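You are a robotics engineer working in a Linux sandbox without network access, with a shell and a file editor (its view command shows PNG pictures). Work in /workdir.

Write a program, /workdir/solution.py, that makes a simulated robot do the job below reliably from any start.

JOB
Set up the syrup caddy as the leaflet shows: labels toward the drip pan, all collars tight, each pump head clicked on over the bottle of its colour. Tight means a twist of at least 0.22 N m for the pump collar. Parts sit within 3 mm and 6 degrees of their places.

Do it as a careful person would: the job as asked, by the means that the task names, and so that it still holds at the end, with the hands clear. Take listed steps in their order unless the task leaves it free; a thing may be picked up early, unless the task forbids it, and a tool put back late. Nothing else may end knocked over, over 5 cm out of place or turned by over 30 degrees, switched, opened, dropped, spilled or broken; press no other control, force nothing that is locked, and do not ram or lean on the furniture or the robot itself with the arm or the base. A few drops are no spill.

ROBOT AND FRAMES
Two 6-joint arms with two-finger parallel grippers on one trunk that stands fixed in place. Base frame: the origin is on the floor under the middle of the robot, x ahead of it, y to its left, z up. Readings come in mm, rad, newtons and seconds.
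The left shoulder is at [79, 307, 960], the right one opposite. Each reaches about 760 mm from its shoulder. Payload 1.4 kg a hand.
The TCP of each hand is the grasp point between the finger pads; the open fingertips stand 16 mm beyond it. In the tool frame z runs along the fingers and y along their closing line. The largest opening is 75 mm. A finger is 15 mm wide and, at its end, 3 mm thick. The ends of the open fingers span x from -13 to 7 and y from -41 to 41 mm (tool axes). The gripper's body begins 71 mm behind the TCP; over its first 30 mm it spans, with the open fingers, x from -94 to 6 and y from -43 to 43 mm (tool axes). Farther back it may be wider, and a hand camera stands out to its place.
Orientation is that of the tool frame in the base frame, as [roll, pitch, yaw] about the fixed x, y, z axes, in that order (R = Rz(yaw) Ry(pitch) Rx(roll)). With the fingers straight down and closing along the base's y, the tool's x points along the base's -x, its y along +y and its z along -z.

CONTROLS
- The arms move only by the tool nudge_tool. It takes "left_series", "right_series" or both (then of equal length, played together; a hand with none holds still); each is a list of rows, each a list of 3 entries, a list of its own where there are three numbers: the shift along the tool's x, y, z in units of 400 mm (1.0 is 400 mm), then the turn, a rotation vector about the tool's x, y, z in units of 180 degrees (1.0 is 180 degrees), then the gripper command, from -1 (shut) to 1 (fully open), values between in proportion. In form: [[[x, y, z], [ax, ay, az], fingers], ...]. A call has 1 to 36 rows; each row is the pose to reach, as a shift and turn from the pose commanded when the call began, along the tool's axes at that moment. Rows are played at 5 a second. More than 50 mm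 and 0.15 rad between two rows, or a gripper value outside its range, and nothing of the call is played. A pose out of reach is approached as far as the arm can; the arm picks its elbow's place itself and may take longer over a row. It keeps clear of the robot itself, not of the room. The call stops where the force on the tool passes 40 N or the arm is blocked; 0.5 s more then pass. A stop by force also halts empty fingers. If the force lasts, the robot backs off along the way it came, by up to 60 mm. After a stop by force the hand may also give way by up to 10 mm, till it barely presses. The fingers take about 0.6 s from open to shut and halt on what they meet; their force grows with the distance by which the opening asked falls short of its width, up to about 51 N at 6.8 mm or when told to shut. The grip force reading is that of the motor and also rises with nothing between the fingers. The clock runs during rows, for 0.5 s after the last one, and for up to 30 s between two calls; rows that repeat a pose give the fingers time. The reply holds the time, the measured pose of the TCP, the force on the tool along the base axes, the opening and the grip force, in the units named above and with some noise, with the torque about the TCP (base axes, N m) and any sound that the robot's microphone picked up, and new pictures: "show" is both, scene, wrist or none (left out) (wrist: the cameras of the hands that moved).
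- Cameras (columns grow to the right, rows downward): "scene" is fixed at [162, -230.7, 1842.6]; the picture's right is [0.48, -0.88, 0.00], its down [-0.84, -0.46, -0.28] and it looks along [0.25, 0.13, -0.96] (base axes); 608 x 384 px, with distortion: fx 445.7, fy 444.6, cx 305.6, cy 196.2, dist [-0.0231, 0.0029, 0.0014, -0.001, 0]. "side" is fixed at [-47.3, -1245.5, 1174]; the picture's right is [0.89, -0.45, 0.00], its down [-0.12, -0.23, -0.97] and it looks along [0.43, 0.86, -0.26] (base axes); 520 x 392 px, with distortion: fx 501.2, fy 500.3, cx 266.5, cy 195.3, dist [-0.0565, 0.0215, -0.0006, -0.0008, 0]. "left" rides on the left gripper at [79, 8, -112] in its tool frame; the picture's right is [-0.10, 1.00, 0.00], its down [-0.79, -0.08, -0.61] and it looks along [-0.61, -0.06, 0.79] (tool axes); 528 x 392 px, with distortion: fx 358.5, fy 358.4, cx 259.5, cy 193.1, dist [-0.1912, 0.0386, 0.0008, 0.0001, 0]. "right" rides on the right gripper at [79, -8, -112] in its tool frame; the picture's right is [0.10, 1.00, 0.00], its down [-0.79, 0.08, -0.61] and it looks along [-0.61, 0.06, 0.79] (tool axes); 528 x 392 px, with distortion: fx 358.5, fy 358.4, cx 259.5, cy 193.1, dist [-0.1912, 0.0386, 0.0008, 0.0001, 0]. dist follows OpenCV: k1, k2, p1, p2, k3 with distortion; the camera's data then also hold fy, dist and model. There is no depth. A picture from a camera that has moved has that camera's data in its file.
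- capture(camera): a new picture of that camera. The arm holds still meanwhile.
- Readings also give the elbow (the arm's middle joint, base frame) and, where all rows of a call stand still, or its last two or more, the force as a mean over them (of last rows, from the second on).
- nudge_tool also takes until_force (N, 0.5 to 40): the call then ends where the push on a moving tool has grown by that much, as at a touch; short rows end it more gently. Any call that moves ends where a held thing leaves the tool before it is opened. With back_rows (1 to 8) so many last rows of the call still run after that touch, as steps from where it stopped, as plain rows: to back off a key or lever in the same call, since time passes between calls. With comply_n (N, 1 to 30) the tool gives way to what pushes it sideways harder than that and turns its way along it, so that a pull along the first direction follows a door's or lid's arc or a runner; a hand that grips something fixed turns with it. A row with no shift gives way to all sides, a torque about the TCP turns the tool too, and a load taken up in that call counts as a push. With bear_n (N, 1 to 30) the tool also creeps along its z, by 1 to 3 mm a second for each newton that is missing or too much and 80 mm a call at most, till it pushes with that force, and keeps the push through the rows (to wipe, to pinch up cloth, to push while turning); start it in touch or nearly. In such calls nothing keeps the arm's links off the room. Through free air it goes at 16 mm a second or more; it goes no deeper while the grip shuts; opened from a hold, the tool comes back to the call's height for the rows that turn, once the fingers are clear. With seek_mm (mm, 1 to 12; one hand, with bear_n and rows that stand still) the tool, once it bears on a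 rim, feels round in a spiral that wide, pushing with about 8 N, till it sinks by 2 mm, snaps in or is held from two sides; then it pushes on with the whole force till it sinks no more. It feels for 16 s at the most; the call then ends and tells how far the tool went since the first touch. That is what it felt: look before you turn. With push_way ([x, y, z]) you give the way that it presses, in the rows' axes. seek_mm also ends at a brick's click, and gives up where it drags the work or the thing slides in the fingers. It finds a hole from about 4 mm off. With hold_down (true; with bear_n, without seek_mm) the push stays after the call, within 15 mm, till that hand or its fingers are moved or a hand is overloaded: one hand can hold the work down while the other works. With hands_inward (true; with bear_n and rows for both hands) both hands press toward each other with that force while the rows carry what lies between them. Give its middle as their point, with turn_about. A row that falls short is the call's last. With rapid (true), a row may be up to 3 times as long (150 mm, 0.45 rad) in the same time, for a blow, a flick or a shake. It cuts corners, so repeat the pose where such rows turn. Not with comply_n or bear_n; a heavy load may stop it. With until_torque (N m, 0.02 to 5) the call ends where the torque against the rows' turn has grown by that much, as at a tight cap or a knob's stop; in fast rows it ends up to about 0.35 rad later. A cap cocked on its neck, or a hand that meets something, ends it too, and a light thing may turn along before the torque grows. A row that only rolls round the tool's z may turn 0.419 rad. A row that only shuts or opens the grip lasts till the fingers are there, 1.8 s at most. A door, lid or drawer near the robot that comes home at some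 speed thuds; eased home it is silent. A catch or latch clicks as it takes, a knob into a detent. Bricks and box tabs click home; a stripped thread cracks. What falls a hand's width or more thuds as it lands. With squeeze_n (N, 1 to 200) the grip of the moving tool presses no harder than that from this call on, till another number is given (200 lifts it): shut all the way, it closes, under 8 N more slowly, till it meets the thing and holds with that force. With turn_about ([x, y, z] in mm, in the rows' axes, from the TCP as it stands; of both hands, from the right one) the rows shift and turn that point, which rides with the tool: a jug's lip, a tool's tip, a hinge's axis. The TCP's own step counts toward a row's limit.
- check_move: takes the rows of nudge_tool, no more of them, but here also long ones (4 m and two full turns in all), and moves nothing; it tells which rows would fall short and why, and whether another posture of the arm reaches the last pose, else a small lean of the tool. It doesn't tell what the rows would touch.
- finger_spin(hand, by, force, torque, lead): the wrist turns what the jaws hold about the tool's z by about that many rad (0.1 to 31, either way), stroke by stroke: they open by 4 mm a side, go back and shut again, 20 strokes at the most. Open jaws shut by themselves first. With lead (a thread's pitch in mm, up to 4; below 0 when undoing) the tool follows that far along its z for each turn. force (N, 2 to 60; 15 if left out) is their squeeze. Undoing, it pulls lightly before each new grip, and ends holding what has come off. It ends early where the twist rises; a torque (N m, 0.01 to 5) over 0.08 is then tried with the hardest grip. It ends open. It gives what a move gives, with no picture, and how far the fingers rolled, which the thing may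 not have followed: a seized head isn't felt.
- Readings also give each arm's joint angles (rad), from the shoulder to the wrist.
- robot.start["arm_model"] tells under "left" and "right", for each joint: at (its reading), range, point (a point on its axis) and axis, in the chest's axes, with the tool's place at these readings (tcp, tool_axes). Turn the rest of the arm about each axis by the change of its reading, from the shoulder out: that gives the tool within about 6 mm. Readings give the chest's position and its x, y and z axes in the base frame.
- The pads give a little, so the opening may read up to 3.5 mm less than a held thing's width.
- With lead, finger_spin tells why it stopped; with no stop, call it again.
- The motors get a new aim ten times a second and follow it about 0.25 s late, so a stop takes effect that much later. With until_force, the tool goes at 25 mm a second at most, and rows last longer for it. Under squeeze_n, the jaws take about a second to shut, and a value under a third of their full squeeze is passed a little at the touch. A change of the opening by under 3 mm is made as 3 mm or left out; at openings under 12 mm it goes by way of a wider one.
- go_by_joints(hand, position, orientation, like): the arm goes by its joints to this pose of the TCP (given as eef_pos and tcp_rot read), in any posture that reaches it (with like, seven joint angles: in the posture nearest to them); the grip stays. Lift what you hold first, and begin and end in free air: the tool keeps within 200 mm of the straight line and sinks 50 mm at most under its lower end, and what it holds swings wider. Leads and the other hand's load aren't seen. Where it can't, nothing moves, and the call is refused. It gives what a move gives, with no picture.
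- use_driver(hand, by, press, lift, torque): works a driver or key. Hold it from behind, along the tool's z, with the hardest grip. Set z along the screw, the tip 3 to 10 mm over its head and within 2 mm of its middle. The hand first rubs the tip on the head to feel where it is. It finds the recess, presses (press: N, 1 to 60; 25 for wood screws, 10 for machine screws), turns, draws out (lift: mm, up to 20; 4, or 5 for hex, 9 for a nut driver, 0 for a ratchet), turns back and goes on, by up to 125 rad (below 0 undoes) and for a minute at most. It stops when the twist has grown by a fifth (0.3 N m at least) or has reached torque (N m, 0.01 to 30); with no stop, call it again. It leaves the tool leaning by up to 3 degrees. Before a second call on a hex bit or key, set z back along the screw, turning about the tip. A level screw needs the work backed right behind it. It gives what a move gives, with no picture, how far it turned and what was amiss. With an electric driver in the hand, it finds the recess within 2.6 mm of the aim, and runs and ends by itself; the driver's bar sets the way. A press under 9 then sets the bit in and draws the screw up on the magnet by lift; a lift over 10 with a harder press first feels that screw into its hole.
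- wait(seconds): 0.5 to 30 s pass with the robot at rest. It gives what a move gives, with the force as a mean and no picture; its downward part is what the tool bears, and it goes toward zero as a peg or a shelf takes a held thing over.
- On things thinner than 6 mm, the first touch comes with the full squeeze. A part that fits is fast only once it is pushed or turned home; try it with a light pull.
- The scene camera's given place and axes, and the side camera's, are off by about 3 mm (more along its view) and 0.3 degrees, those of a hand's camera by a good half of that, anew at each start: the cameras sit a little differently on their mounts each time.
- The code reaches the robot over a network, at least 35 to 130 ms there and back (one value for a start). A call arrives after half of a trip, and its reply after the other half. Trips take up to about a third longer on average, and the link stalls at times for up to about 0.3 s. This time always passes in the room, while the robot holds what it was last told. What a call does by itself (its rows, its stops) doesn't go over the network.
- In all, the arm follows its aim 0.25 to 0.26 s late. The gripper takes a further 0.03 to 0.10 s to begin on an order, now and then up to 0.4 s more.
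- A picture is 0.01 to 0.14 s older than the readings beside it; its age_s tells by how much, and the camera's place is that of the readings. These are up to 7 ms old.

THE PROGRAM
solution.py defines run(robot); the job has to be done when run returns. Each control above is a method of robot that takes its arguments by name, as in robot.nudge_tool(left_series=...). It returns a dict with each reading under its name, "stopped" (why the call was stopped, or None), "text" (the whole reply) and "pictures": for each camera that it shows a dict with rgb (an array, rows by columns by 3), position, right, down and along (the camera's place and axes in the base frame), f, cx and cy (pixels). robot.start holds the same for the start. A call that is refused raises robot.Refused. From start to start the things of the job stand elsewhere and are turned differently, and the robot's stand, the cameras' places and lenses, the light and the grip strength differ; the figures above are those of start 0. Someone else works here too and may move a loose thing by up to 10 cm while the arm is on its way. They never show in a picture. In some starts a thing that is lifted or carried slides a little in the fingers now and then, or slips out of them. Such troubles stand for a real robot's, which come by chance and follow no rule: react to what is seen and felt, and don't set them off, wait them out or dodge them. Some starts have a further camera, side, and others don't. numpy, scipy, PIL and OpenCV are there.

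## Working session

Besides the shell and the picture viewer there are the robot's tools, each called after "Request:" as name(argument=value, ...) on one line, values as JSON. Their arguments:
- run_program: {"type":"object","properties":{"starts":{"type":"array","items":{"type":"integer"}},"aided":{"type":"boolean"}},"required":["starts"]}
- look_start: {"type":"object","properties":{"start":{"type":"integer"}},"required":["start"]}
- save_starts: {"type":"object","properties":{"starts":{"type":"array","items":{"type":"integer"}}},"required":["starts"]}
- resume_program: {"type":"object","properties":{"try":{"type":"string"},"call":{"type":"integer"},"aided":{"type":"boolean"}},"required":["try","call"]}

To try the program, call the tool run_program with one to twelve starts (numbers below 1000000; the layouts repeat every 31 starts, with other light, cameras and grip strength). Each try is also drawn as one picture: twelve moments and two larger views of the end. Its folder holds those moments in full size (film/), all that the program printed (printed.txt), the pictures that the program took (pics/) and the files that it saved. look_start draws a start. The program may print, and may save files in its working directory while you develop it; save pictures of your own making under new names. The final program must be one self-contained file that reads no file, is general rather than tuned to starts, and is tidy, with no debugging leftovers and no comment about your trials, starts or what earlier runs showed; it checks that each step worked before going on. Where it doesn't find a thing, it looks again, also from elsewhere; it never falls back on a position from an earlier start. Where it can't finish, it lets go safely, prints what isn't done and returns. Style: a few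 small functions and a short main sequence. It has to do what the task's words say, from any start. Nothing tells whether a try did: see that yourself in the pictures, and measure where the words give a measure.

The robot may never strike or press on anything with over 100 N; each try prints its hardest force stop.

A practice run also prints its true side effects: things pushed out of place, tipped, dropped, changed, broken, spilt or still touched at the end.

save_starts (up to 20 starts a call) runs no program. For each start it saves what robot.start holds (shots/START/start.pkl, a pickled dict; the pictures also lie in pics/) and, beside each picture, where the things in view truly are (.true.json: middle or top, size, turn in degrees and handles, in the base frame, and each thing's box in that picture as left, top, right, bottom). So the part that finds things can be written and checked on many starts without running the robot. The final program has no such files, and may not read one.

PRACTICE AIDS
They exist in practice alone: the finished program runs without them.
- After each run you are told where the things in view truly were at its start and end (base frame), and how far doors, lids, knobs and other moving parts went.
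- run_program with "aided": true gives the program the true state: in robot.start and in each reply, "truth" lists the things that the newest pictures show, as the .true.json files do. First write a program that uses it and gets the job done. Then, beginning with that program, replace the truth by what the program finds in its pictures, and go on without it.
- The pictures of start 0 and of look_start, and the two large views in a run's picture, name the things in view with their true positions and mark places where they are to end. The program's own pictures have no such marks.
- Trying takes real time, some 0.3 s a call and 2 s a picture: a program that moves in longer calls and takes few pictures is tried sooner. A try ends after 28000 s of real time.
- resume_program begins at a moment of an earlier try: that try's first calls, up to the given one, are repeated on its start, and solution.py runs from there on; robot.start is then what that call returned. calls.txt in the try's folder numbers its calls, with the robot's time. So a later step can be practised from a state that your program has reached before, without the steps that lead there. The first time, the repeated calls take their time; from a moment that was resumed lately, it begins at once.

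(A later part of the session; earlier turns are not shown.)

```bash
cd /workdir && ls && cat mk.sh && wc -l src/*.py && cat src/10_geometry.py src/20_shapes.py
```

```text
__pycache__
cal009.pkl
common.py
dbg.py
e1.py
e10.py
e11.py
e12.py
e2.py
e3.py
e4.py
e5.py
e6.py
e7.py
e8.py
e9.py
k0.py
kin.py
lib0.py
load.py
mk.sh
mont.py
pics
refit.py
runs
shots
solution.py
src
start0
t1.py
t10.py
t11.py
t12.py
t13.py
t14.py
t15.py
t16.py
t17.py
t18.py
t19.py
t2.py
t20.py
t21.py
t22.py
t23.py
t24.py
t25.py
t26.py
t27.py
t28.py
t29.py
t3.py
t30.py
t4.py
t5.py
t6.py
t7.py
t8.py
t9.py
t9lib.py
view
vis.py
zoom.py
#!/bin/bash
# ./mk.sh eN.py : experiment build (no main);  ./mk.sh dbg : main + logging;  ./mk.sh : final build
if [ "$1" = dbg ]; then cat src/*.py dbg.py dbg_run.py > solution.py
elif [ -n "$1" ]; then cat src/[1-8]*.py dbg.py $1 > solution.py; else cat src/*.py > solution.py; fi
python3 -m py_compile solution.py && wc -l solution.py
  127 src/10_geometry.py
  111 src/20_shapes.py
  226 src/30_belief.py
  105 src/40_find.py
  152 src/50_arm.py
  102 src/60_plan.py
  129 src/70_cell.py
  136 src/80_steps.py
 1088 total
"""Sets up the syrup caddy: drip pan, bottles, pumps, collars and heads, in the leaflet's order.

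Shape models of the parts are fitted to the pictures. One Kalman filter holds the poses of the parts
together with the errors of the arms and cameras. Lengths are in mm, angles in rad.
"""
from functools import cached_property

import cv2
import numpy as np
from numpy.linalg import inv, norm
from scipy.spatial.transform import Rotation

TABLE = 740.0
UP = np.array([0.0, 0.0, 1.0])
DEG = np.pi / 180


# ---------------------------------------------------------------- poses

def pose(turn=None, place=(0, 0, 0)):
    T = np.eye(4)
    T[:3, 3] = place
    if turn is not None:
        T[:3, :3] = turn
    return T


def rot(vector):
    return cv2.Rodrigues(np.asarray(vector, float))[0]


def twist(x):
    return pose(rot(x[3:]), x[:3])


def untwist(T):
    return np.r_[T[:3, 3], Rotation.from_matrix(T[:3, :3]).as_rotvec()]


def flat(x=0.0, y=0.0, z=0.0, yaw=0.0):
    return pose(rot(UP * yaw), (x, y, z))


def shifted(T, by):
    return pose(None, by) @ T


def yaw_of(T):
    return np.arctan2(-T[0, 1], T[1, 1])


def wrap(angle):
    return (angle + np.pi) % (2 * np.pi) - np.pi


def carry(T, points):
    return points @ T[:3, :3].T + T[:3, 3]


def unit(v):
    return v / np.maximum(norm(v, axis=-1, keepdims=True), 1e-9)


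def adjoint(T):
    """Takes a small twist in the frame T to the parent frame."""
    R = T[:3, :3]
    return np.block([[R, np.cross(T[:3, 3], R.T).T], [np.zeros((3, 3)), R]])


def between(A, B, step, turn):
    """Evenly spaced poses after A up to B, no farther apart than step and turn."""
    d = untwist(inv(A) @ B)
    n = int(np.ceil(max(norm(d[:3]) / step, norm(d[3:]) / turn, 1e-6)))
    return [A @ twist(d * k / n) for k in range(1, n + 1)]


def pointing(place, yaw, tilt):
    """A tool pose whose fingers lean from straight down toward the heading yaw."""
    return pose(rot(UP * yaw) @ rot([0, -tilt, 0]) @ np.diag([-1.0, 1.0, -1.0]), place)


# ---------------------------------------------------------------- the arms' kinematics

SIDES = {"left": 1, "right": -1}
LOW = np.array([-2.583, -1.536, 0.45, -1.536, 0.035, -2.059])
HIGH = np.array([3.019, 2.059, 3.054, 1.536, 3.107, 2.059])
REST = np.array([0, 0, 1, 1, 1, 0]) * np.pi / 2
JOINT_PLACES = np.array([[60, 300, 920], [80, 300, 960], [80, 300, 1224],
                         [325, 300, 1284], [325, 300, 1210], [325, 300, 1175]], float)


def forward(s, q):
    """The tool's pose and the joints' screws (6 x 6, base frame) for the arm on side s."""
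    axes = np.array([[0, 0, -s], [0, 1, 0], [0, 1, 0], [0, 1, 0], [s, 0, 0], [0, 0, s]], float)
    T, places, ways = np.eye(4), [], []
    for place, axis, angle in zip(JOINT_PLACES * [1, s, 1], axes, q - REST):
        places.append(carry(T, place))
        ways.append(T[:3, :3] @ axis)
        R = rot(axis * angle)
        T = T @ pose(R, place - R @ place)
    return T @ pointing((281, 300 * s, 1043.7), 0, 0), np.c_[np.cross(places, ways), ways].T


def inverse(s, T):
    """The joint angles for a tool pose; out of reach, the elbow's angle falls below its range."""
    x, z = T[:3, 0], T[:3, 2]
    wrist = T[:3, 3] - 44 * x - 166.3 * z - [60, 300 * s, 960]
    heading = np.arctan2(wrist[1], wrist[0])
    out = np.array([np.cos(heading), np.sin(heading), 0])
    pitch = np.arctan2(-z @ out, -z[2])
    lean = np.arcsin(np.clip(z[1] * out[0] - z[0] * out[1], -1, 1))
    far, high = np.hypot(*wrist[:2]) - 20 + 74 * np.sin(pitch), wrist[2] + 74 * np.cos(pitch)
    upper, lower = 264, np.hypot(245, 60)
    bend = np.arccos(np.clip((far ** 2 + high ** 2 - upper ** 2 - lower ** 2) / (2 * upper * lower), -1, 1))
    q2 = np.arctan2(far, high) - np.arctan2(lower * np.sin(bend), upper + lower * np.cos(bend))
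    q3 = bend + np.arctan2(60, 245)
    ahead = out * np.cos(pitch) - UP * np.sin(pitch)
    roll = np.arctan2(np.linalg.det([ahead, x, z]), -ahead @ x)
    return np.array([-s * heading, q2, q3, pitch + np.pi - q2 - q3, s * lean + np.pi / 2, s * roll])


def slack(s, T):
    """How far the joints stay from their limits at a tool pose."""
    q = inverse(s, T)
    return min((q - LOW).min(), (HIGH - q).min())


# ---------------------------------------------------------------- shapes of the parts

def box(x, y, z0, z1, a, b, corner=0.0, fillet=0.0):
    """An upright prism about (x, y) with half widths a and b."""
    return x, y, z0, z1, a, b, corner, fillet


def rod(z0, z1, radius, fillet=0.0):
    return box(0, 0, z0, z1, radius, radius, radius, fillet)


def line(a, b, radius=0.0):
    """Edge samples: place, direction and the radius by which the edge is rounded."""
    a, b = np.array(a, float), np.array(b, float)
    n = max(2, int(norm(b - a)))
    return np.c_[a + np.outer((np.arange(n) + 0.5) / n, b - a), np.tile(unit(b - a), (n, 1)), np.full(n, radius)]


def ring(x, y, z, a, b, corner=0.0, radius=0.0):
    parts = []
    for k in range(4):
        p, q = (a - corner, b - corner) if k % 2 == 0 else (b - corner, a - corner)
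        n = int(corner * np.pi / 2)
        t = (np.arange(n) + 0.5) / max(n, 1) * np.pi / 2
        c, s = np.cos(t), np.sin(t)
        E = np.c_[p + corner * c, q + corner * s, 0 * t, -s, c, 0 * t, np.full(n, radius)]
        if q > 0.5:
            E = np.vstack([line((p + corner, -q, 0), (p + corner, q, 0), radius), E])
        T = flat(x, y, z, k * np.pi / 2)
        parts.append(np.c_[carry(T, E[:, :3]), E[:, 3:6] @ T[:3, :3].T, E[:, 6]])
    return np.vstack(parts)


def edges_of(x, y, z0, z1, a, b, corner, fillet):
    corners = sorted({(x + i * (a - corner), y + j * (b - corner)) for i in (-1, 1) for j in (-1, 1)})
    rings = [ring(x, y, z, a - fillet, b - fillet, corner - fillet, fillet) for z in (z0 + fillet, z1 - fillet)]
    return np.vstack(rings + [line((*c, z0 + fillet), (*c, z1 - fillet), corner) for c in corners])


def panel(y, x, z0, z1):
    corners = [(x, y, z0), (-x, y, z0), (-x, y, z1), (x, y, z1)]
    return np.vstack([line(corners[i - 1], corners[i]) for i in range(4)])


class Shape:
    def __init__(self, solids, marks=(), plain=(), keep=None):
        """The edges of the solids and the marks show in pictures; plain solids only take up room."""
        self.solids = np.array([*solids, *plain], float)
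        self.edges = np.vstack([edges_of(*s) for s in solids] + list(marks))
        if keep:
            self.edges = self.edges[keep(*self.edges[:, :3].T)]
        self.hulls = [np.vstack([ring(x, y, z, a, b, corner)[::3, :3] for z in (z0, z1)])
                      for x, y, z0, z1, a, b, corner, _ in self.solids]
        x, y, z0, z1, a, b = self.solids.T[:6]
        low, high = np.c_[x - a, y - b, z0].min(0), np.c_[x + a, y + b, z1].max(0)
        self.middle, self.radius = (low + high) / 2, norm(high - low) / 2

    def distance(self, points):
        """Signed distance of points from the surface."""
        nearest = np.inf
        for x, y, z0, z1, a, b, corner, fillet in self.solids:
            u, v = np.abs(points[..., 0] - x) - a + corner, np.abs(points[..., 1] - y) - b + corner
            u = np.hypot(np.maximum(u, 0), np.maximum(v, 0)) + np.minimum(np.maximum(u, v), 0) - corner + fillet
            v = np.abs(points[..., 2] - (z0 + z1) / 2) - (z1 - z0) / 2 + fillet
            d = np.hypot(np.maximum(u, 0), np.maximum(v, 0)) + np.minimum(np.maximum(u, v), 0) - fillet
            nearest = np.minimum(nearest, d)
        return nearest

    def hides(self, points, eye):
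        ways = unit(eye - points)
        along = ((self.middle - points) * ways).sum(1)
        near = norm(points + ways * np.maximum(along, 0)[:, None] - self.middle, axis=1) < self.radius
        first = np.maximum(along - self.radius, 0)[near, None]
        steps = first + np.linspace(0, 1, 40) ** 1.6 * (along[near, None] + self.radius - first)
        near[near] = self.distance(points[near, None] + ways[near, None] * steps[..., None]).min(1) < -0.4
        return near

    def outline(self, eye, every):
        """Places and directions of the edges and silhouettes that the eye sees."""
        E = self.edges[::every]
        across = unit(np.cross(E[:, 3:6], E[:, :3] - eye))
        round_ = E[:, 6] > 0
        E, across = np.vstack([E, E[round_]]), np.vstack([across, -across[round_]])
        points = E[:, :3] + across * E[:, 6:]
        real = (E[:, 6] == 0) | (self.distance(points + 0.5 * across) > 0.48)
        real[real] = ~self.hides(points[real], eye)
        return points[real], E[real, 3:6]


POCKETS = {"yellow": (-78, 28, 12), "red": (0, 28, 12), "blue": (78, 28, 12)}
RECESS = (0, -38, 12)
SHAPES = {
    "caddy": Shape([box(0, 28, 19, 42, 120, 37), box(0, 0, 0, 19, 120, 65)],
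                   [ring(x, y, 42, 24, 24) for x, y, _ in POCKETS.values()]
                   + [ring(0, -38, 19, 101.5, 20.6), panel(-9.2, 55, 26.9, 40.2)],
                   [box(0, 28, 0, 42, 120, 37)], lambda x, y, z: (z > 4) & ((y < -8.9) | (abs(z - 19) > 0.1))),
    "pan": Shape([box(0, 0, 0, 18, 100, 20, 4)], keep=lambda x, y, z: z > 1),
    "bottle": Shape([box(0, 0, 0, 106.3, 22.8, 22.8, 3.6, 3.6), rod(106.3, 109.8, 15), rod(118, 126, 13)],
                    [ring(0, 0, 126, 8.5, 8.5, 8.5), line((0, 0, 110), (0, 0, 118), 12)], [rod(109, 119, 12)]),
    "rack": Shape([box(0, 0, 92, 112, 95, 20), box(0, 0, 0, 8, 95, 35)] + [box(x, 0, 8, 92, 5, 20) for x in (-90, 90)],
                  keep=lambda x, y, z: (z > 2) & ((abs(x) < 94.9) | (abs(z - 92) > 0.1))),
    "pump": Shape([rod(0, 70, 2.6), rod(72, 100, 7.5), rod(100, 102.5, 12.1), rod(102.5, 122.3, 7), rod(122.3, 134, 4)],
                  keep=lambda x, y, z: (z < 67) | (z > 71)),
    "collar": Shape([rod(0, 15.5, 17.75)], [ring(0, 0, 15.5, 7.2, 7.2, 7.2)]),
    "head": Shape([rod(0, 15, 11.4), rod(17, 25, 13.4, 1.7)],
                  [line((0, -15, 20), (0, -35, 19.5), 3.5), line((0, -37.3, 18), (0, -40.3, 12.5), 3.5)],
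                  [rod(14, 18, 11.4), box(0, -25, 16.7, 22.9, 3.1, 14, 3.1, 3.1), box(0, -39, 12, 20, 2, 2, 2)],
                  lambda x, y, z: (y < -14) | (z < 14) | (z > 18.8)),
}
```

```bash
cd /workdir && cat src/30_belief.py src/40_find.py
```

```text
# ---------------------------------------------------------------- what is known, and how well

class Belief:
    """A Kalman filter over slots of six numbers each."""

    def __init__(self, slots=30):
        self.x, self.P = np.zeros(6 * slots), np.zeros((6 * slots, 6 * slots))
        self.free = [slice(6 * k, 6 * k + 6) for k in range(slots)]

    def slot(self, spread):
        slot = self.free.pop()
        self.fade(slot, spread, 0)
        return slot

    def fade(self, slot, spread, keep):
        """Keeps that share of what is known of a slot; the rest falls back to zero with that spread."""
        self.x[slot] *= keep
        self.P[slot] *= keep
        self.P[:, slot] *= keep
        self.loosen(slot, np.multiply(spread, np.sqrt(1 - keep ** 2)))

    def loosen(self, slot, spread):
        self.P[slot, slot] += np.diag(np.square(spread))

    def update(self, G, info, pull):
        """Takes in a measurement of G x, given by its information matrix and vector."""
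        PG = self.P @ G.T
        gain = PG @ inv(np.eye(6) + info @ G @ PG)
        self.x += gain @ pull
        self.P -= gain @ info @ PG.T
        self.P = (self.P + self.P.T) / 2


def spread(place, height, lean, yaw):
    return np.array([place, place, height, lean, lean, yaw])


class Frame:
    """A frame whose pose on its parent (or in the base frame) is estimated."""

    def __init__(self, belief, T, doubt, parent=None):
        self.belief, self.slot, self.guess, self.parent = belief, belief.slot(doubt), T, parent
        self.table = None

    def put(self, T, doubt, parent=None):
        self.guess, self.parent = T, parent
        self.belief.fade(self.slot, doubt, 0)

    def local(self):
        return self.guess @ twist(self.belief.x[self.slot])

    def pose(self):
        return self.parent.pose() @ self.local() if self.parent else self.local()

    def jacobian(self):
        J = self.parent.jacobian() if self.parent else np.zeros((6, len(self.belief.x)))
        J[:, self.slot] += adjoint(self.pose())
        return J

    def relative(self, other):
        """The pose in another frame, and how a small twist of it depends on the belief."""
        T = self.pose()
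        return inv(other.pose()) @ T, adjoint(inv(T)) @ (self.jacobian() - other.jacobian())


class Thing(Frame):
    def __init__(self, belief, kind, colour, T, doubt, parent=None):
        super().__init__(belief, T, doubt, parent)
        self.kind, self.colour, self.shape = kind, colour, SHAPES[kind]
        self.name = f"{colour} {kind}" if colour else kind


# ---------------------------------------------------------------- measuring in pictures

FINGER = np.array([[6.5, 0, 15], [6.5, 3, 15], [-4, 0, 15], [-4, 3, 15], [7, 0, -62], [7, 26, -50], [7, 25, -70],
                   [-52, 0, -34], [-52, 14, -34], [-62, 0, -62]], float)


def sample(image, uv):
    uv = uv.astype(np.float32)
    return cv2.remap(image, uv[..., 0], uv[..., 1], cv2.INTER_LINEAR, borderMode=cv2.BORDER_REPLICATE)


def blur(image, sigma):
    return cv2.GaussianBlur(image, (0, 0), sigma)


def camera_pose(data):
    return pose(Rotation.from_matrix(np.c_[data["right"], data["down"], data["along"]]).as_matrix(), data["position"])


class Picture:
    def __init__(self, data, camera, opening=None):
        """A picture from the camera's frame; a hand's picture has the fingers in it at that opening."""
        self.data, self.camera = data, camera
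        self.light = blur((data["rgb"].astype(np.float32) / 255 + 0.01) ** 2.2, 0.7)
        self.gain = 26 / (blur(self.light.mean(2), 4) + 0.006) ** 0.7
        self.clear = np.zeros(self.gain.shape, np.uint8)
        self.clear[3:-3, 3:-3] = 1
        if opening is not None:
            self.mask_fingers(opening)
        gx, gy = (cv2.Sobel(self.light, -1, k, 1 - k) * self.gain[..., None] / 8 for k in (1, 0))
        xx, xy, yy = (blur((a * b).sum(2), 0.6) for a, b in ((gx, gx), (gx, gy), (gy, gy)))
        self.grain = np.dstack([xx - yy, 2 * xy]) * (self.clear / (xx + yy + 2.5))[..., None]

    @cached_property
    def paints(self):
        return paints(self)

    def mask_fingers(self, opening):
        hand = np.zeros_like(self.clear)
        hand[int(self.data["cy"] + 105):] = 1
        for s in (-1, 1):
            uv = self.pixels(carry(inv(self.camera.local()), (FINGER + [0, opening / 2, 0]) * [1, s, 1]))
            cv2.fillConvexPoly(hand, cv2.convexHull(uv.astype(np.int32)), 1)
        self.clear[cv2.dilate(hand, np.ones((9, 9))) > 0] = 0

    def pixels(self, points):
        """Where points, given in the camera's frame, show."""
        d = self.data
        k1, k2, p1, p2, k3 = d["dist"]
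        depth = np.maximum(points[..., 2], 1.0)
        x, y = points[..., 0] / depth, points[..., 1] / depth
        r = np.minimum(x * x + y * y, 1.6)
        g = 1 + r * (k1 + r * (k2 + r * k3))
        return np.stack([d["f"] * (x * g + 2 * p1 * x * y + p2 * (r + 2 * x * x)) + d["cx"],
                         d["fy"] * (y * g + p1 * (r + 2 * y * y) + 2 * p2 * x * y) + d["cy"]], -1)

    def read(self, image, uv):
        """The nearest pixels' values; outside the picture, those of its border."""
        h, w = self.clear.shape
        return image[np.clip(uv[..., 1] + 0.5, 0, h - 1).astype(int), np.clip(uv[..., 0] + 0.5, 0, w - 1).astype(int)]

    def shows(self, T, points, others):
        """Which points of the frame T lie in the picture with nothing else before them."""
        seen = self.read(self.clear, self.pixels(carry(T, points))) > 0
        for shape, place in others:
            back = inv(place)
            seen[seen] = ~shape.hides(carry(back @ T, points[seen]), back[:3, 3])
        return seen

    def trace(self, shape, T, others, gap=2.0):
        """The shape's visible outline at the pose T in the camera's frame, about every gap pixels."""
        every = max(1, int(gap * norm(carry(T, shape.middle)) / self.data["f"] + 0.5))
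        points, ways = shape.outline(inv(T)[:3, 3], every)
        seen = self.shows(T, points, others)
        points, ways = points[seen], ways[seen]
        uv = self.pixels(carry(T, points))
        along = unit(self.pixels(carry(T, points + 0.2 * ways)) - uv)
        flow = np.stack([(self.pixels(carry(T @ twist(d), points)) - uv) / d.sum()
                         for d in np.diag(spread(0.1, 0.1, 1e-3, 1e-3))], -1)
        return uv, along[:, ::-1] * [-1, 1], flow, seen.mean() if len(seen) else 0

    def agreement(self, grain, uv, across):
        """From 0 for clutter toward 1 where the picture's edges run as the outline does."""
        g = self.read(grain, uv)
        return (g[..., 0] @ (across[:, 0] ** 2 - across[:, 1] ** 2) + g[..., 1] @ (2 * across.prod(1))) / len(across)

    def nearest_edges(self, uv, across, reach):
        """For each outline point, the offset of the likeliest edge across it and a weight."""
        s = np.arange(-reach - 1, reach + 1.01, 0.5)
        path = uv[:, None] + across[:, None] * s[:, None]
        along = across[:, None, ::-1] * [-1, 1]
        v = sum(sample(self.light, path + k * along) for k in (-1, 0, 1)) / 3
        g = norm(v[:, 2:] - v[:, :-2], axis=2) * self.read(self.gain, uv)[:, None]
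        a, b, c = g[:, :-2], g[:, 1:-1], g[:, 2:]
        score = ((b >= a) & (b > c) & (b > 1.2)) * np.sqrt(b) * np.exp(-(s[2:-2] / reach) ** 2)
        best = np.arange(len(uv)), score.argmax(1)
        a, b, c = a[best], b[best], c[best]
        return s[2:-2][best[1]] + 0.25 * (a - c) / np.minimum(a - 2 * b + c, -1e-6), (score[best] > 0) * b / (b + 4)


def search(picture, uv, across, flow, prior):
    """The twist, within the prior's doubt, that lays the outline best on the picture's edges."""
    every = 1 + len(uv) // 130
    uv, across, flow = uv[::every], across[::every], flow[::every]
    motion = np.einsum("nai,naj->ij", flow, flow) / len(uv)
    doubt = np.sqrt(np.trace(motion @ prior))
    rng, stiff, best = np.random.default_rng(0), inv(prior), np.zeros((1, 6))
    for size, count, sigma, keep in ((1e3, int(min(300 + 30 * doubt ** 2, 12000)), min(doubt / 2, 2.5), 30),
                                     (2.0, 1500, 1.2, 8), (0.8, 400, 0.5, 1)):
        root = np.linalg.cholesky(inv(stiff / 1.7 + motion / size ** 2))
        tries = np.vstack([best, best[rng.integers(len(best), size=count)] + rng.normal(size=(count, 6)) @ root.T])
        moved = uv + (tries @ flow.reshape(-1, 6).T).reshape(len(tries), -1, 2)
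        score = picture.agreement(blur(picture.grain, max(sigma, 0.5)), moved, across)
        best = tries[np.argsort(0.004 * ((tries @ stiff) * tries).sum(1) - score)[:keep]]
    return best[0]


def fit(picture, shape, T, prior, others=()):
    """Fits a shape near the pose T (camera's frame); gives the twist, its information and the agreement."""
    uv, across, flow, _ = picture.trace(shape, T, others)
    if len(uv) < 14:
        return None
    x, stiff = search(picture, uv, across, flow, prior), inv(prior)
    for reach in (3, 2, 1.5):
        uv, across, flow, share = picture.trace(shape, T @ twist(x), others)
        if len(uv) < 14:
            return None
        offset, weight = picture.nearest_edges(uv, across, reach)
        H = np.einsum("na,nai->ni", across, flow)
        offset = offset + H @ x
        for _ in range(5):
            w = weight / (1 + ((offset - H @ x) * 3 / reach) ** 2) ** 2 / (0.5 + len(uv) / 300)
            info, pull = H.T @ (H * w[:, None]), H.T @ (w * offset)
            x = np.linalg.solve(info + stiff, pull)
    quality = picture.agreement(picture.grain, uv, across)
    return x, info, pull, quality, share


def measure(picture, thing, things, least=0.3):
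    """Corrects the belief by what the picture shows of a thing. Gives the agreement, None if out of view."""
    belief, back = thing.belief, inv(picture.camera.pose())
    T, G = thing.relative(picture.camera)
    floor = np.diag(spread(0.15, 0.15, 0.002, 0.002) ** 2)
    others = [(t.shape, back @ t.pose()) for t in things if t is not thing]
    found = fit(picture, thing.shape, T, G @ belief.P @ G.T + floor, others)
    if found is None or found[4] < (0.1 if thing.kind == "caddy" else 0.3):
        return None
    _, info, pull, quality, _ = found
    if quality > least:
        soften = inv(np.eye(6) + info @ floor)
        belief.update(G, soften @ info, soften @ pull)
    return quality


# ---------------------------------------------------------------- finding parts by colour and silhouette

def band(v, low, high, soft):
    return np.clip(np.minimum(v - low, high - v) / soft + 0.5, 0, 1)


def ratios(picture):
    """For each pixel the logarithms of red over green, of blue over green, and of green."""
    r, g, b = np.log(blur(picture.data["rgb"].astype(np.float32), 0.6) + 8).transpose(2, 0, 1)
    return np.dstack([r - g, b - g, g])


def table_colour(picture):
    grid = np.array([[x, y, TABLE] for x in range(280, 600, 8) for y in range(-400, 400, 8)], float)
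    uv = picture.pixels(carry(inv(picture.camera.pose()), grid))
    v = picture.read(ratios(picture), uv[picture.read(picture.clear, uv) > 0])
    v = v[(np.abs(v[:, 0] - v[:, 1] - 0.28) < 0.19) & (np.abs(v[:, 0] - 0.06) < 0.12)]
    return np.median(v[v[:, 2] >= np.percentile(v[:, 2], 50)], 0) if len(v) > 20 else None


def paints(picture):
    """For each colour or material, how much each pixel looks like it. The table serves as the white card."""
    if picture.camera.table is None:
        picture.camera.table = table_colour(picture)
    red, blue, light = (ratios(picture) - picture.camera.table).astype(np.float32).transpose(2, 0, 1)
    hue, deep = np.arctan2(blue, red) / DEG, np.hypot(red, blue)
    grey = band(deep, -1, 0.26, 0.1) * np.maximum(band(blue - red, 0.075, 9, 0.06), band(light, -9, -1.2, 0.3))
    return {"red": band(hue, -12, 38, 10) * band(deep, 0.17, 9, 0.15),
            "blue": band(hue, 108, 160, 10) * band(deep, 0.25, 9, 0.12),
            "yellow": band(hue, -88, -46, 10) * band(deep, 0.27, 9, 0.25),
            "caddy": band(hue, -45, -8, 10) * band(deep, 0.15, 0.6, 0.1) * band(light, -9, -0.35, 0.2),
            "rack": band(hue, -72, -38, 10) * band(deep, 0.16, 0.55, 0.1),
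            "collar": grey * band(light, -9, -0.1, 0.3),
            "pan": grey * band(blur(light, 2), -9, 0.1, 0.2),
            "pump": grey * band(light, -0.6, 9, 0.3),
            "table": band(deep, -1, 0.1, 0.08) * band(light, -1.2, 9, 0.4)}


YAWS = {"caddy": range(0, 180, 6), "rack": range(0, 180, 6), "pan": range(0, 180, 6), "bottle": range(0, 90, 15),
        "head": range(0, 360, 15), "collar": (0,), "pump": (0,)}


def silhouette(size, polygons):
    mask = np.zeros(size, np.uint8)
    for points in polygons:
        cv2.fillConvexPoly(mask, cv2.convexHull(np.clip(points * 16, -1e5, 1e5).astype(np.int32)), 1, shift=4)
    return mask


def evidence(picture, thing, others):
    """How much each pixel looks like the thing and like its surroundings, where nothing else shows."""
    back = inv(picture.camera.pose())
    polygons = [picture.pixels(carry(back @ t.pose(), hull)) for t in others for hull in t.shape.hulls]
    free = picture.clear > cv2.dilate(silhouette(picture.clear.shape, polygons), np.ones((3, 3)))
    paint, table = picture.paints[thing.colour or thing.kind], picture.paints["table"]
    return np.where(free[..., None], np.dstack([paint, (1 - paint + table) / 2]), [0.3, 0.7]).astype(np.float32)


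def match(picture, shown, shape, poses, half, cell):
    """Slides the shape's silhouettes at some poses over the table, by up to half (x, y). Gives scores and poses."""
    eye, middle = picture.camera.pose()[:3, 3], carry(poses[0], shape.middle)
    pad = int((1.6 * shape.radius + 20) / cell)
    nx, ny = (int(h / cell) + pad for h in half)
    shifts = np.stack(np.meshgrid(np.arange(-nx, nx + 1), np.arange(-ny, ny + 1), [0]), -1)[:, :, 0] * cell
    plan = sample(shown, picture.pixels(carry(inv(picture.camera.pose()), middle + shifts)))
    scores = []
    for T in poses:
        rays = [carry(T, hull) - eye for hull in shape.hulls]
        shadows = [eye + ray * (middle[2] - eye[2]) / np.minimum(ray[:, 2:], -1) - middle for ray in rays]
        polygons = [shadow[:, :2] / cell + pad for shadow in shadows]
        body = silhouette((2 * pad + 1,) * 2, polygons)
        halo = cv2.dilate(body, cv2.getStructuringElement(cv2.MORPH_ELLIPSE, (int(9 / cell) * 2 + 1,) * 2)) - body
        if shape is SHAPES["bottle"]:
            body &= 1 - silhouette(body.shape, polygons[1:])
        scores.append(sum(cv2.matchTemplate(plan[..., k].copy(), (m / max(m.sum(), 1)).astype(np.float32), cv2.TM_CCORR)
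                          for k, m in enumerate((body, halo))) - 1)
    best, which, found = np.max(scores, 0), np.argmax(scores, 0), []
    shifts = shifts[pad:-pad, pad:-pad]
    while len(found) < 4 and best.max() > -1:
        k = np.unravel_index(best.argmax(), best.shape)
        found.append((best[k], shifted(poses[which[k]], shifts[k])))
        best[norm(shifts - shifts[k], axis=2) < shape.radius] = -1
    return found


def find(picture, thing, others, centre, half):
    """The likeliest pose of a thing that stands on the table about a centre, and a score up to 2 for it."""
    shown, shape, back = evidence(picture, thing, others), thing.shape, inv(picture.camera.pose())
    hiding, found = [(t.shape, back @ t.pose()) for t in others], [(0, None)]

    def turned(place):
        return [flat(*place, TABLE, yaw * DEG) for yaw in YAWS[thing.kind]]

    for score, T in match(picture, shown, shape, turned(centre), half, 4):
        if score < 0.15:
            break
        score, T = match(picture, shown, shape, turned(T[:2, 3]), (20, 20), 3 if shape.radius > 100 else 1.5)[0]
        for T in (T, T @ flat(yaw=np.pi))[:1 + (thing.kind == "caddy")]:
            fitted = fit(picture, shape, back @ T, np.diag(spread(2.5, 0.2, 0.002, 0.07) ** 2), hiding)
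            if fitted and score > 0.3:
                T = T @ twist(fitted[0])
                found.append((score + fitted[3], flat(*T[:2, 3], TABLE, yaw_of(T)), score))
    return max(found, key=lambda v: v[0])
```

```bash
cd /workdir && cat src/50_arm.py src/60_plan.py
```

```text
# ---------------------------------------------------------------- an arm

TIP = np.array([1.0, 0.0, 16.0])
STIFFNESS = np.array([80, 80, 80, 10, 10, 10]) * 1000.0
FRICTION = np.array([4.5, 13, 9.5, 7, 7.5, 6]) / 1000
BACKLASH = np.array([3.6, 0.8, 0.3, 0.2, 1.3, 1.2]) / 1000
WOBBLE = np.array([1.5, 1.2, 1.2, 2, 2, 2]) / 1000
WEIGHT = {"bottle": 2.2, "pan": 0.8}


class Failed(Exception):
    """A step did not work."""


class Stopped(Failed):
    """The robot stopped a move before its end."""


class Arm:
    """Moves one arm by true poses: the readings are corrected by the estimated errors of its joints."""

    def __init__(self, robot, side, belief):
        self.robot, self.side, self.s, self.belief = robot, side, SIDES[side], belief
        self.foot = Frame(belief, flat(60, 300 * self.s, 920), spread(3, 3, 0.007, 0.004))
        self.zero = belief.slot([0.012, 0.012, 0.012, 0.05, 0.04, 0.05])
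        self.wobble = belief.slot(WOBBLE)
        self.q, self.play, self.bias, self.friction = None, np.zeros(6), np.zeros(6), FRICTION
        self.grip, self.held, self.heard = 1.0, None, ""
        self.note(robot.start)
        self.command = self.reading
        mount = inv(self.reading) @ camera_pose(robot.start["pictures"][side])
        self.camera = Frame(belief, mount, spread(1.5, 3, 0.0025, 0.0025), self)

    def note(self, reply):
        self.opening, self.moment = reply[f"{self.side}_width"], reply[f"{self.side}_moment"]
        self.heard += "".join(line for line in reply.get("text", "").splitlines() if line.startswith("heard"))
        turn = Rotation.from_euler("xyz", reply[f"{self.side}_tcp_rot"]).as_matrix()
        self.reading, self.joints = pose(turn, reply[f"{self.side}_eef_pos"]), reply[f"{self.side}_joint angles"]
        q = inverse(self.s, self.reading)
        if self.q is not None:
            self.play = np.clip(self.play - (q - self.q), -BACKLASH, BACKLASH)
            moved = np.abs(q - self.q).max()
            self.belief.fade(self.wobble, WOBBLE, np.exp(-moved / 0.3 - 0.15 * min(moved / 0.005, 1)))
        self.q = q

    def error(self, q):
        """What the joints' true angles have over their readings."""
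        sag = [0, 0.003 * (0.6 + np.sin(q[1])), 0.005, 0, 0, 0]
        return self.belief.x[self.zero] + self.belief.x[self.wobble] + sag

    def mounting(self):
        return self.foot.pose() @ inv(self.foot.guess)

    def pose(self):
        return self.mounting() @ forward(self.s, self.q + self.play + self.error(self.q))[0]

    def jacobian(self):
        J, screws = self.foot.jacobian(), forward(self.s, self.q + self.error(self.q))[1]
        J[:, self.zero] = J[:, self.wobble] = screws
        return J

    def angles(self, T):
        """The readings that the joints have at a true pose."""
        q = inverse(self.s, inv(self.mounting()) @ T)
        return q - self.error(q)

    def picture(self):
        data = self.robot.capture(camera=self.side)["pictures"][self.side]
        return Picture(data, self.camera, self.opening)

    def send(self, poses, **options):
        """Plays commanded poses, as the robot reckons them."""
        path = [self.command]
        for T in poses:
            path += between(path[-1], T, 48, 0.145)
        for k in range(1, len(path), 36):
            steps = [untwist(inv(self.command) @ T) for T in path[k:k + 36]]
            rows = [[list(d[:3] / 400), list(d[3:] / np.pi), float(self.grip)] for d in steps]
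            reply = self.robot.nudge_tool(**{f"{self.side}_series": rows}, **options)
            self.note(reply)
            self.command = path[k:k + 36][-1]
            if reply["stopped"]:
                self.resume()
                raise Stopped(reply["stopped"])

    def resume(self):
        """Commands the pose that the arm has reached."""
        self.command = forward(self.s, self.q + self.bias)[0]
        angles = Rotation.from_matrix(self.command[:3, :3]).as_euler("xyz")
        self.note(self.robot.go_by_joints(hand=self.side, position=list(self.command[:3, 3]),
                                          orientation=list(angles), like=list(self.joints)))

    def spring(self, q, force):
        """The joint offsets that make the finger tips bear their load and press with a force (N, base axes)."""
        T, screws = forward(self.s, q + self.error(q))
        force = force + UP * (WEIGHT.get(self.held.kind, 0) if self.held else 0)
        return screws.T @ np.r_[force, np.cross(carry(T, TIP), force)] / STIFFNESS

    def follow(self, path, forces=(0, 0, 0), **options):
        """Goes along true poses, each joint led by its friction; gives the joints' shortfall and last ways."""
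        rows, way, last = [], np.zeros(6), self.q + self.play
        for T, force in zip(path, np.broadcast_to(forces, (len(path), 3))):
            q = self.angles(T)
            way, last = np.clip(way + (q - last) / 0.0008, -1, 1), q
            motor = q + BACKLASH * way - self.play * (1 - np.abs(way))
            rows.append(forward(self.s, motor + self.bias + self.friction * way + self.spring(q, force))[0])
        self.send(rows + rows[-1:], **options)
        return motor - self.q, way

    def line(self, stops, step):
        """Poses from here through the stops, slowing down toward the end."""
        path = [self.pose()]
        for T in stops:
            path += between(path[-1], T, step, min(step / 200, 0.13))
        rest = untwist(inv(path[-1]) @ path[-2])
        return path[1:-1] + [path[-1] @ twist(rest * share) for share in (0.4, 0.1)] * bool(
            norm(rest[:3]) + 200 * norm(rest[3:]) > 6) + path[-1:]

    def glide(self, stops, step=30.0):
        """Goes through free air, and learns from it how the joints trail their commands."""
        start = self.q
        short, way = self.follow(self.line(stops, step))
        if np.abs(short).max() > 0.1:
            self.resume()
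            raise Stopped("the arm fell short")
        gain = 0.4 + 0.5 * min(np.abs(self.q - start).max() / 0.3, 1)
        self.bias = np.clip(self.bias + gain * short * np.abs(way), -0.04, 0.04)
        self.friction = np.clip(self.friction + (0.9 - gain) / 4 * short * way, 0.5 * FRICTION, 1.8 * FRICTION)

    def miss(self, T, point=TIP):
        return carry(T, point) - carry(self.pose(), point)

    def settle(self, T, point=TIP, within=1.0, tries=3):
        """Brings a point of the tool's frame to where it is at the pose T."""
        for _ in range(tries):
            if norm(self.miss(T, point) * [1, 1, 0.5]) < within:
                break
            self.glide([T], 8)

    def press(self, T, force, rows=4):
        """Builds up a force at the finger tips while they stay at a pose."""
        self.follow([T] * rows, np.outer(np.linspace(0.4, 1, rows), force))

    def relax(self):
        """Takes the push off what the hand touches."""
        self.follow([self.pose()])

    def fingers(self, opening, **options):
        self.grip = min(opening / 37.5 - 1, 1)
        self.send([self.command] * 2, **options)


# ---------------------------------------------------------------- planning

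FINGER_BALLS = np.array([[4, 1.5, 14, 2], [-2, 1.5, 14, 2], [3, 3, 2, 3], [-13, 3, 2, 3], [2, 4, -10, 4],
                         [-23, 4, -10, 4], [-1, 7, -25, 7], [-33, 7, -25, 7], [-4, 10, -42, 10], [-24, 10, -42, 10],
                         [-46, 10, -42, 10], [-6, 12, -58, 12], [-30, 12, -58, 12], [-60, 12, -60, 12],
                         [-84, 12, -66, 12]], float)
HAND_BALLS = np.array([[x, y, -84, 16] for x in (-10, -44, -78) for y in (-32, 0, 32)]
                      + [[-44, 0, z, 42] for z in (-120, -160, -200, -240)]
                      + [[79, 0, -112, 25], [45, 0, -112, 12], [15, 0, -112, 12]], float)
TIP_HEIGHT = {"pan": 11, "bottle": 68, "pump": 107, "collar": 4.5, "head": 11}
GRIP_WIDTH = {"pan": 40, "bottle": 46, "pump": 14, "collar": 35.5, "head": 27}
GRIP_ROOM = {"pan": 16, "bottle": 20, "pump": 18, "collar": 16, "head": 16}
TURNS = {"pan": 2, "bottle": 1, "pump": 24, "collar": 24, "head": 1}
MOST_TILT = {"pan": 36, "bottle": 36, "pump": 51, "collar": 31, "head": 16}
WAY_IN = {"pan": 20, "bottle": 38, "pump": 108, "collar": 32, "head": 22}


def hand_balls(opening):
    """Balls (x, y, z, radius) that fill the hand, in the tool's frame."""
    finger = FINGER_BALLS + [0, opening / 2, 0, 0]
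    return np.vstack([finger, finger * [1, -1, 1, 1], HAND_BALLS])


def load_balls(thing, T):
    """Balls that fill a thing which has the pose T in the tool's frame."""
    balls = []
    for x, y, z0, z1, a, b, _, _ in thing.shape.solids:
        r = min(a, b, (z1 - z0) / 2, 8)
        spans = [np.linspace(m - h + r, m + h - r, int((h - r) / 8 + 1.8)) for m, h in
                 ((x, a), (y, b), ((z0 + z1) / 2, (z1 - z0) / 2))]
        grid = np.stack(np.meshgrid(*spans), -1).reshape(-1, 3)
        balls.append(np.c_[carry(T, grid), np.full(len(grid), r)])
    return np.vstack(balls)


def clearance(obstacles, poses, balls, most=40.0):
    """For each tool pose, the least gap between the balls and the obstacles (shape, pose)."""
    points = np.stack([carry(T, balls[:, :3]) for T in poses])
    gaps = np.full(points.shape[:2], most)
    radii = np.broadcast_to(balls[:, 3], gaps.shape)
    for shape, T in obstacles:
        local = carry(inv(T), points)
        near = norm(local - shape.middle, axis=-1) < shape.radius + radii + most
        if near.any():
            gaps[near] = np.minimum(gaps[near], shape.distance(local[near]) - radii[near])
    return gaps.min(1)


def by_tip(place, yaw, tilt):
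    """The tool pose that has the finger tips at a place."""
    return pointing(place, yaw, tilt) @ pose(None, -TIP)


def backed_off(T, by):
    """The tool pose drawn back and up."""
    return shifted(T, by * unit(0.4 * UP - T[:3, 2]))


def grasps(kind):
    """The tool poses, in a part's frame, in which it can be held."""
    yaws = {"bottle": (0, 90, 180, 270), "head": (90, 270, 60, 120, 240, 300)}.get(kind, (0,))
    shifts = (0, -20, 20, -40, 40) if kind == "pan" else (0,)
    return [by_tip((x, 0, TIP_HEIGHT[kind]), yaw * DEG, tilt * DEG)
            for tilt in range(0, 55, 5) for yaw in yaws for x in shifts]


GRASPS = {kind: grasps(kind) for kind in TIP_HEIGHT}


def tilt_of(T):
    """How far a tool pose leans from straight down."""
    return np.arccos(min(-T[2, 2], 1))


def awkwardness(grasp):
    """A cost for steep leans and for grips off the middle."""
    return (tilt_of(grasp) - 0.2) ** 2 * 2 + norm(carry(grasp, TIP)[:2]) / 40


def strain(s, poses):
    """A cost that grows toward the ends of the arm's reach."""
    least = min(slack(s, T) for T in poses)
    return 0.25 / least if least > 0.1 else np.inf


def stance(s, thing, grasp, place, rise, obstacles, opening):
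    """The cheapest way (cost, pose of the part) to hold a part at a place and draw it up by rise."""
    turns = TURNS[thing.kind]
    places = [place @ flat(yaw=2 * np.pi * k / turns) for k in range(turns)]
    costs = [strain(s, [P @ grasp, shifted(P @ grasp, UP * rise), backed_off(P @ grasp, 55)]) for P in places]
    best = np.inf, None
    for k in np.argsort(costs):
        if costs[k] >= best[0]:
            break
        T = places[k] @ grasp
        path = [T, shifted(T, UP * rise / 2), backed_off(T, 25), backed_off(T, 55)]
        gap = clearance(obstacles, path, hand_balls(opening)).min()
        if gap > 0.5 and costs[k] + 4 / (gap + 1) < best[0]:
            best = costs[k] + 4 / (gap + 1), places[k]
    return best
```

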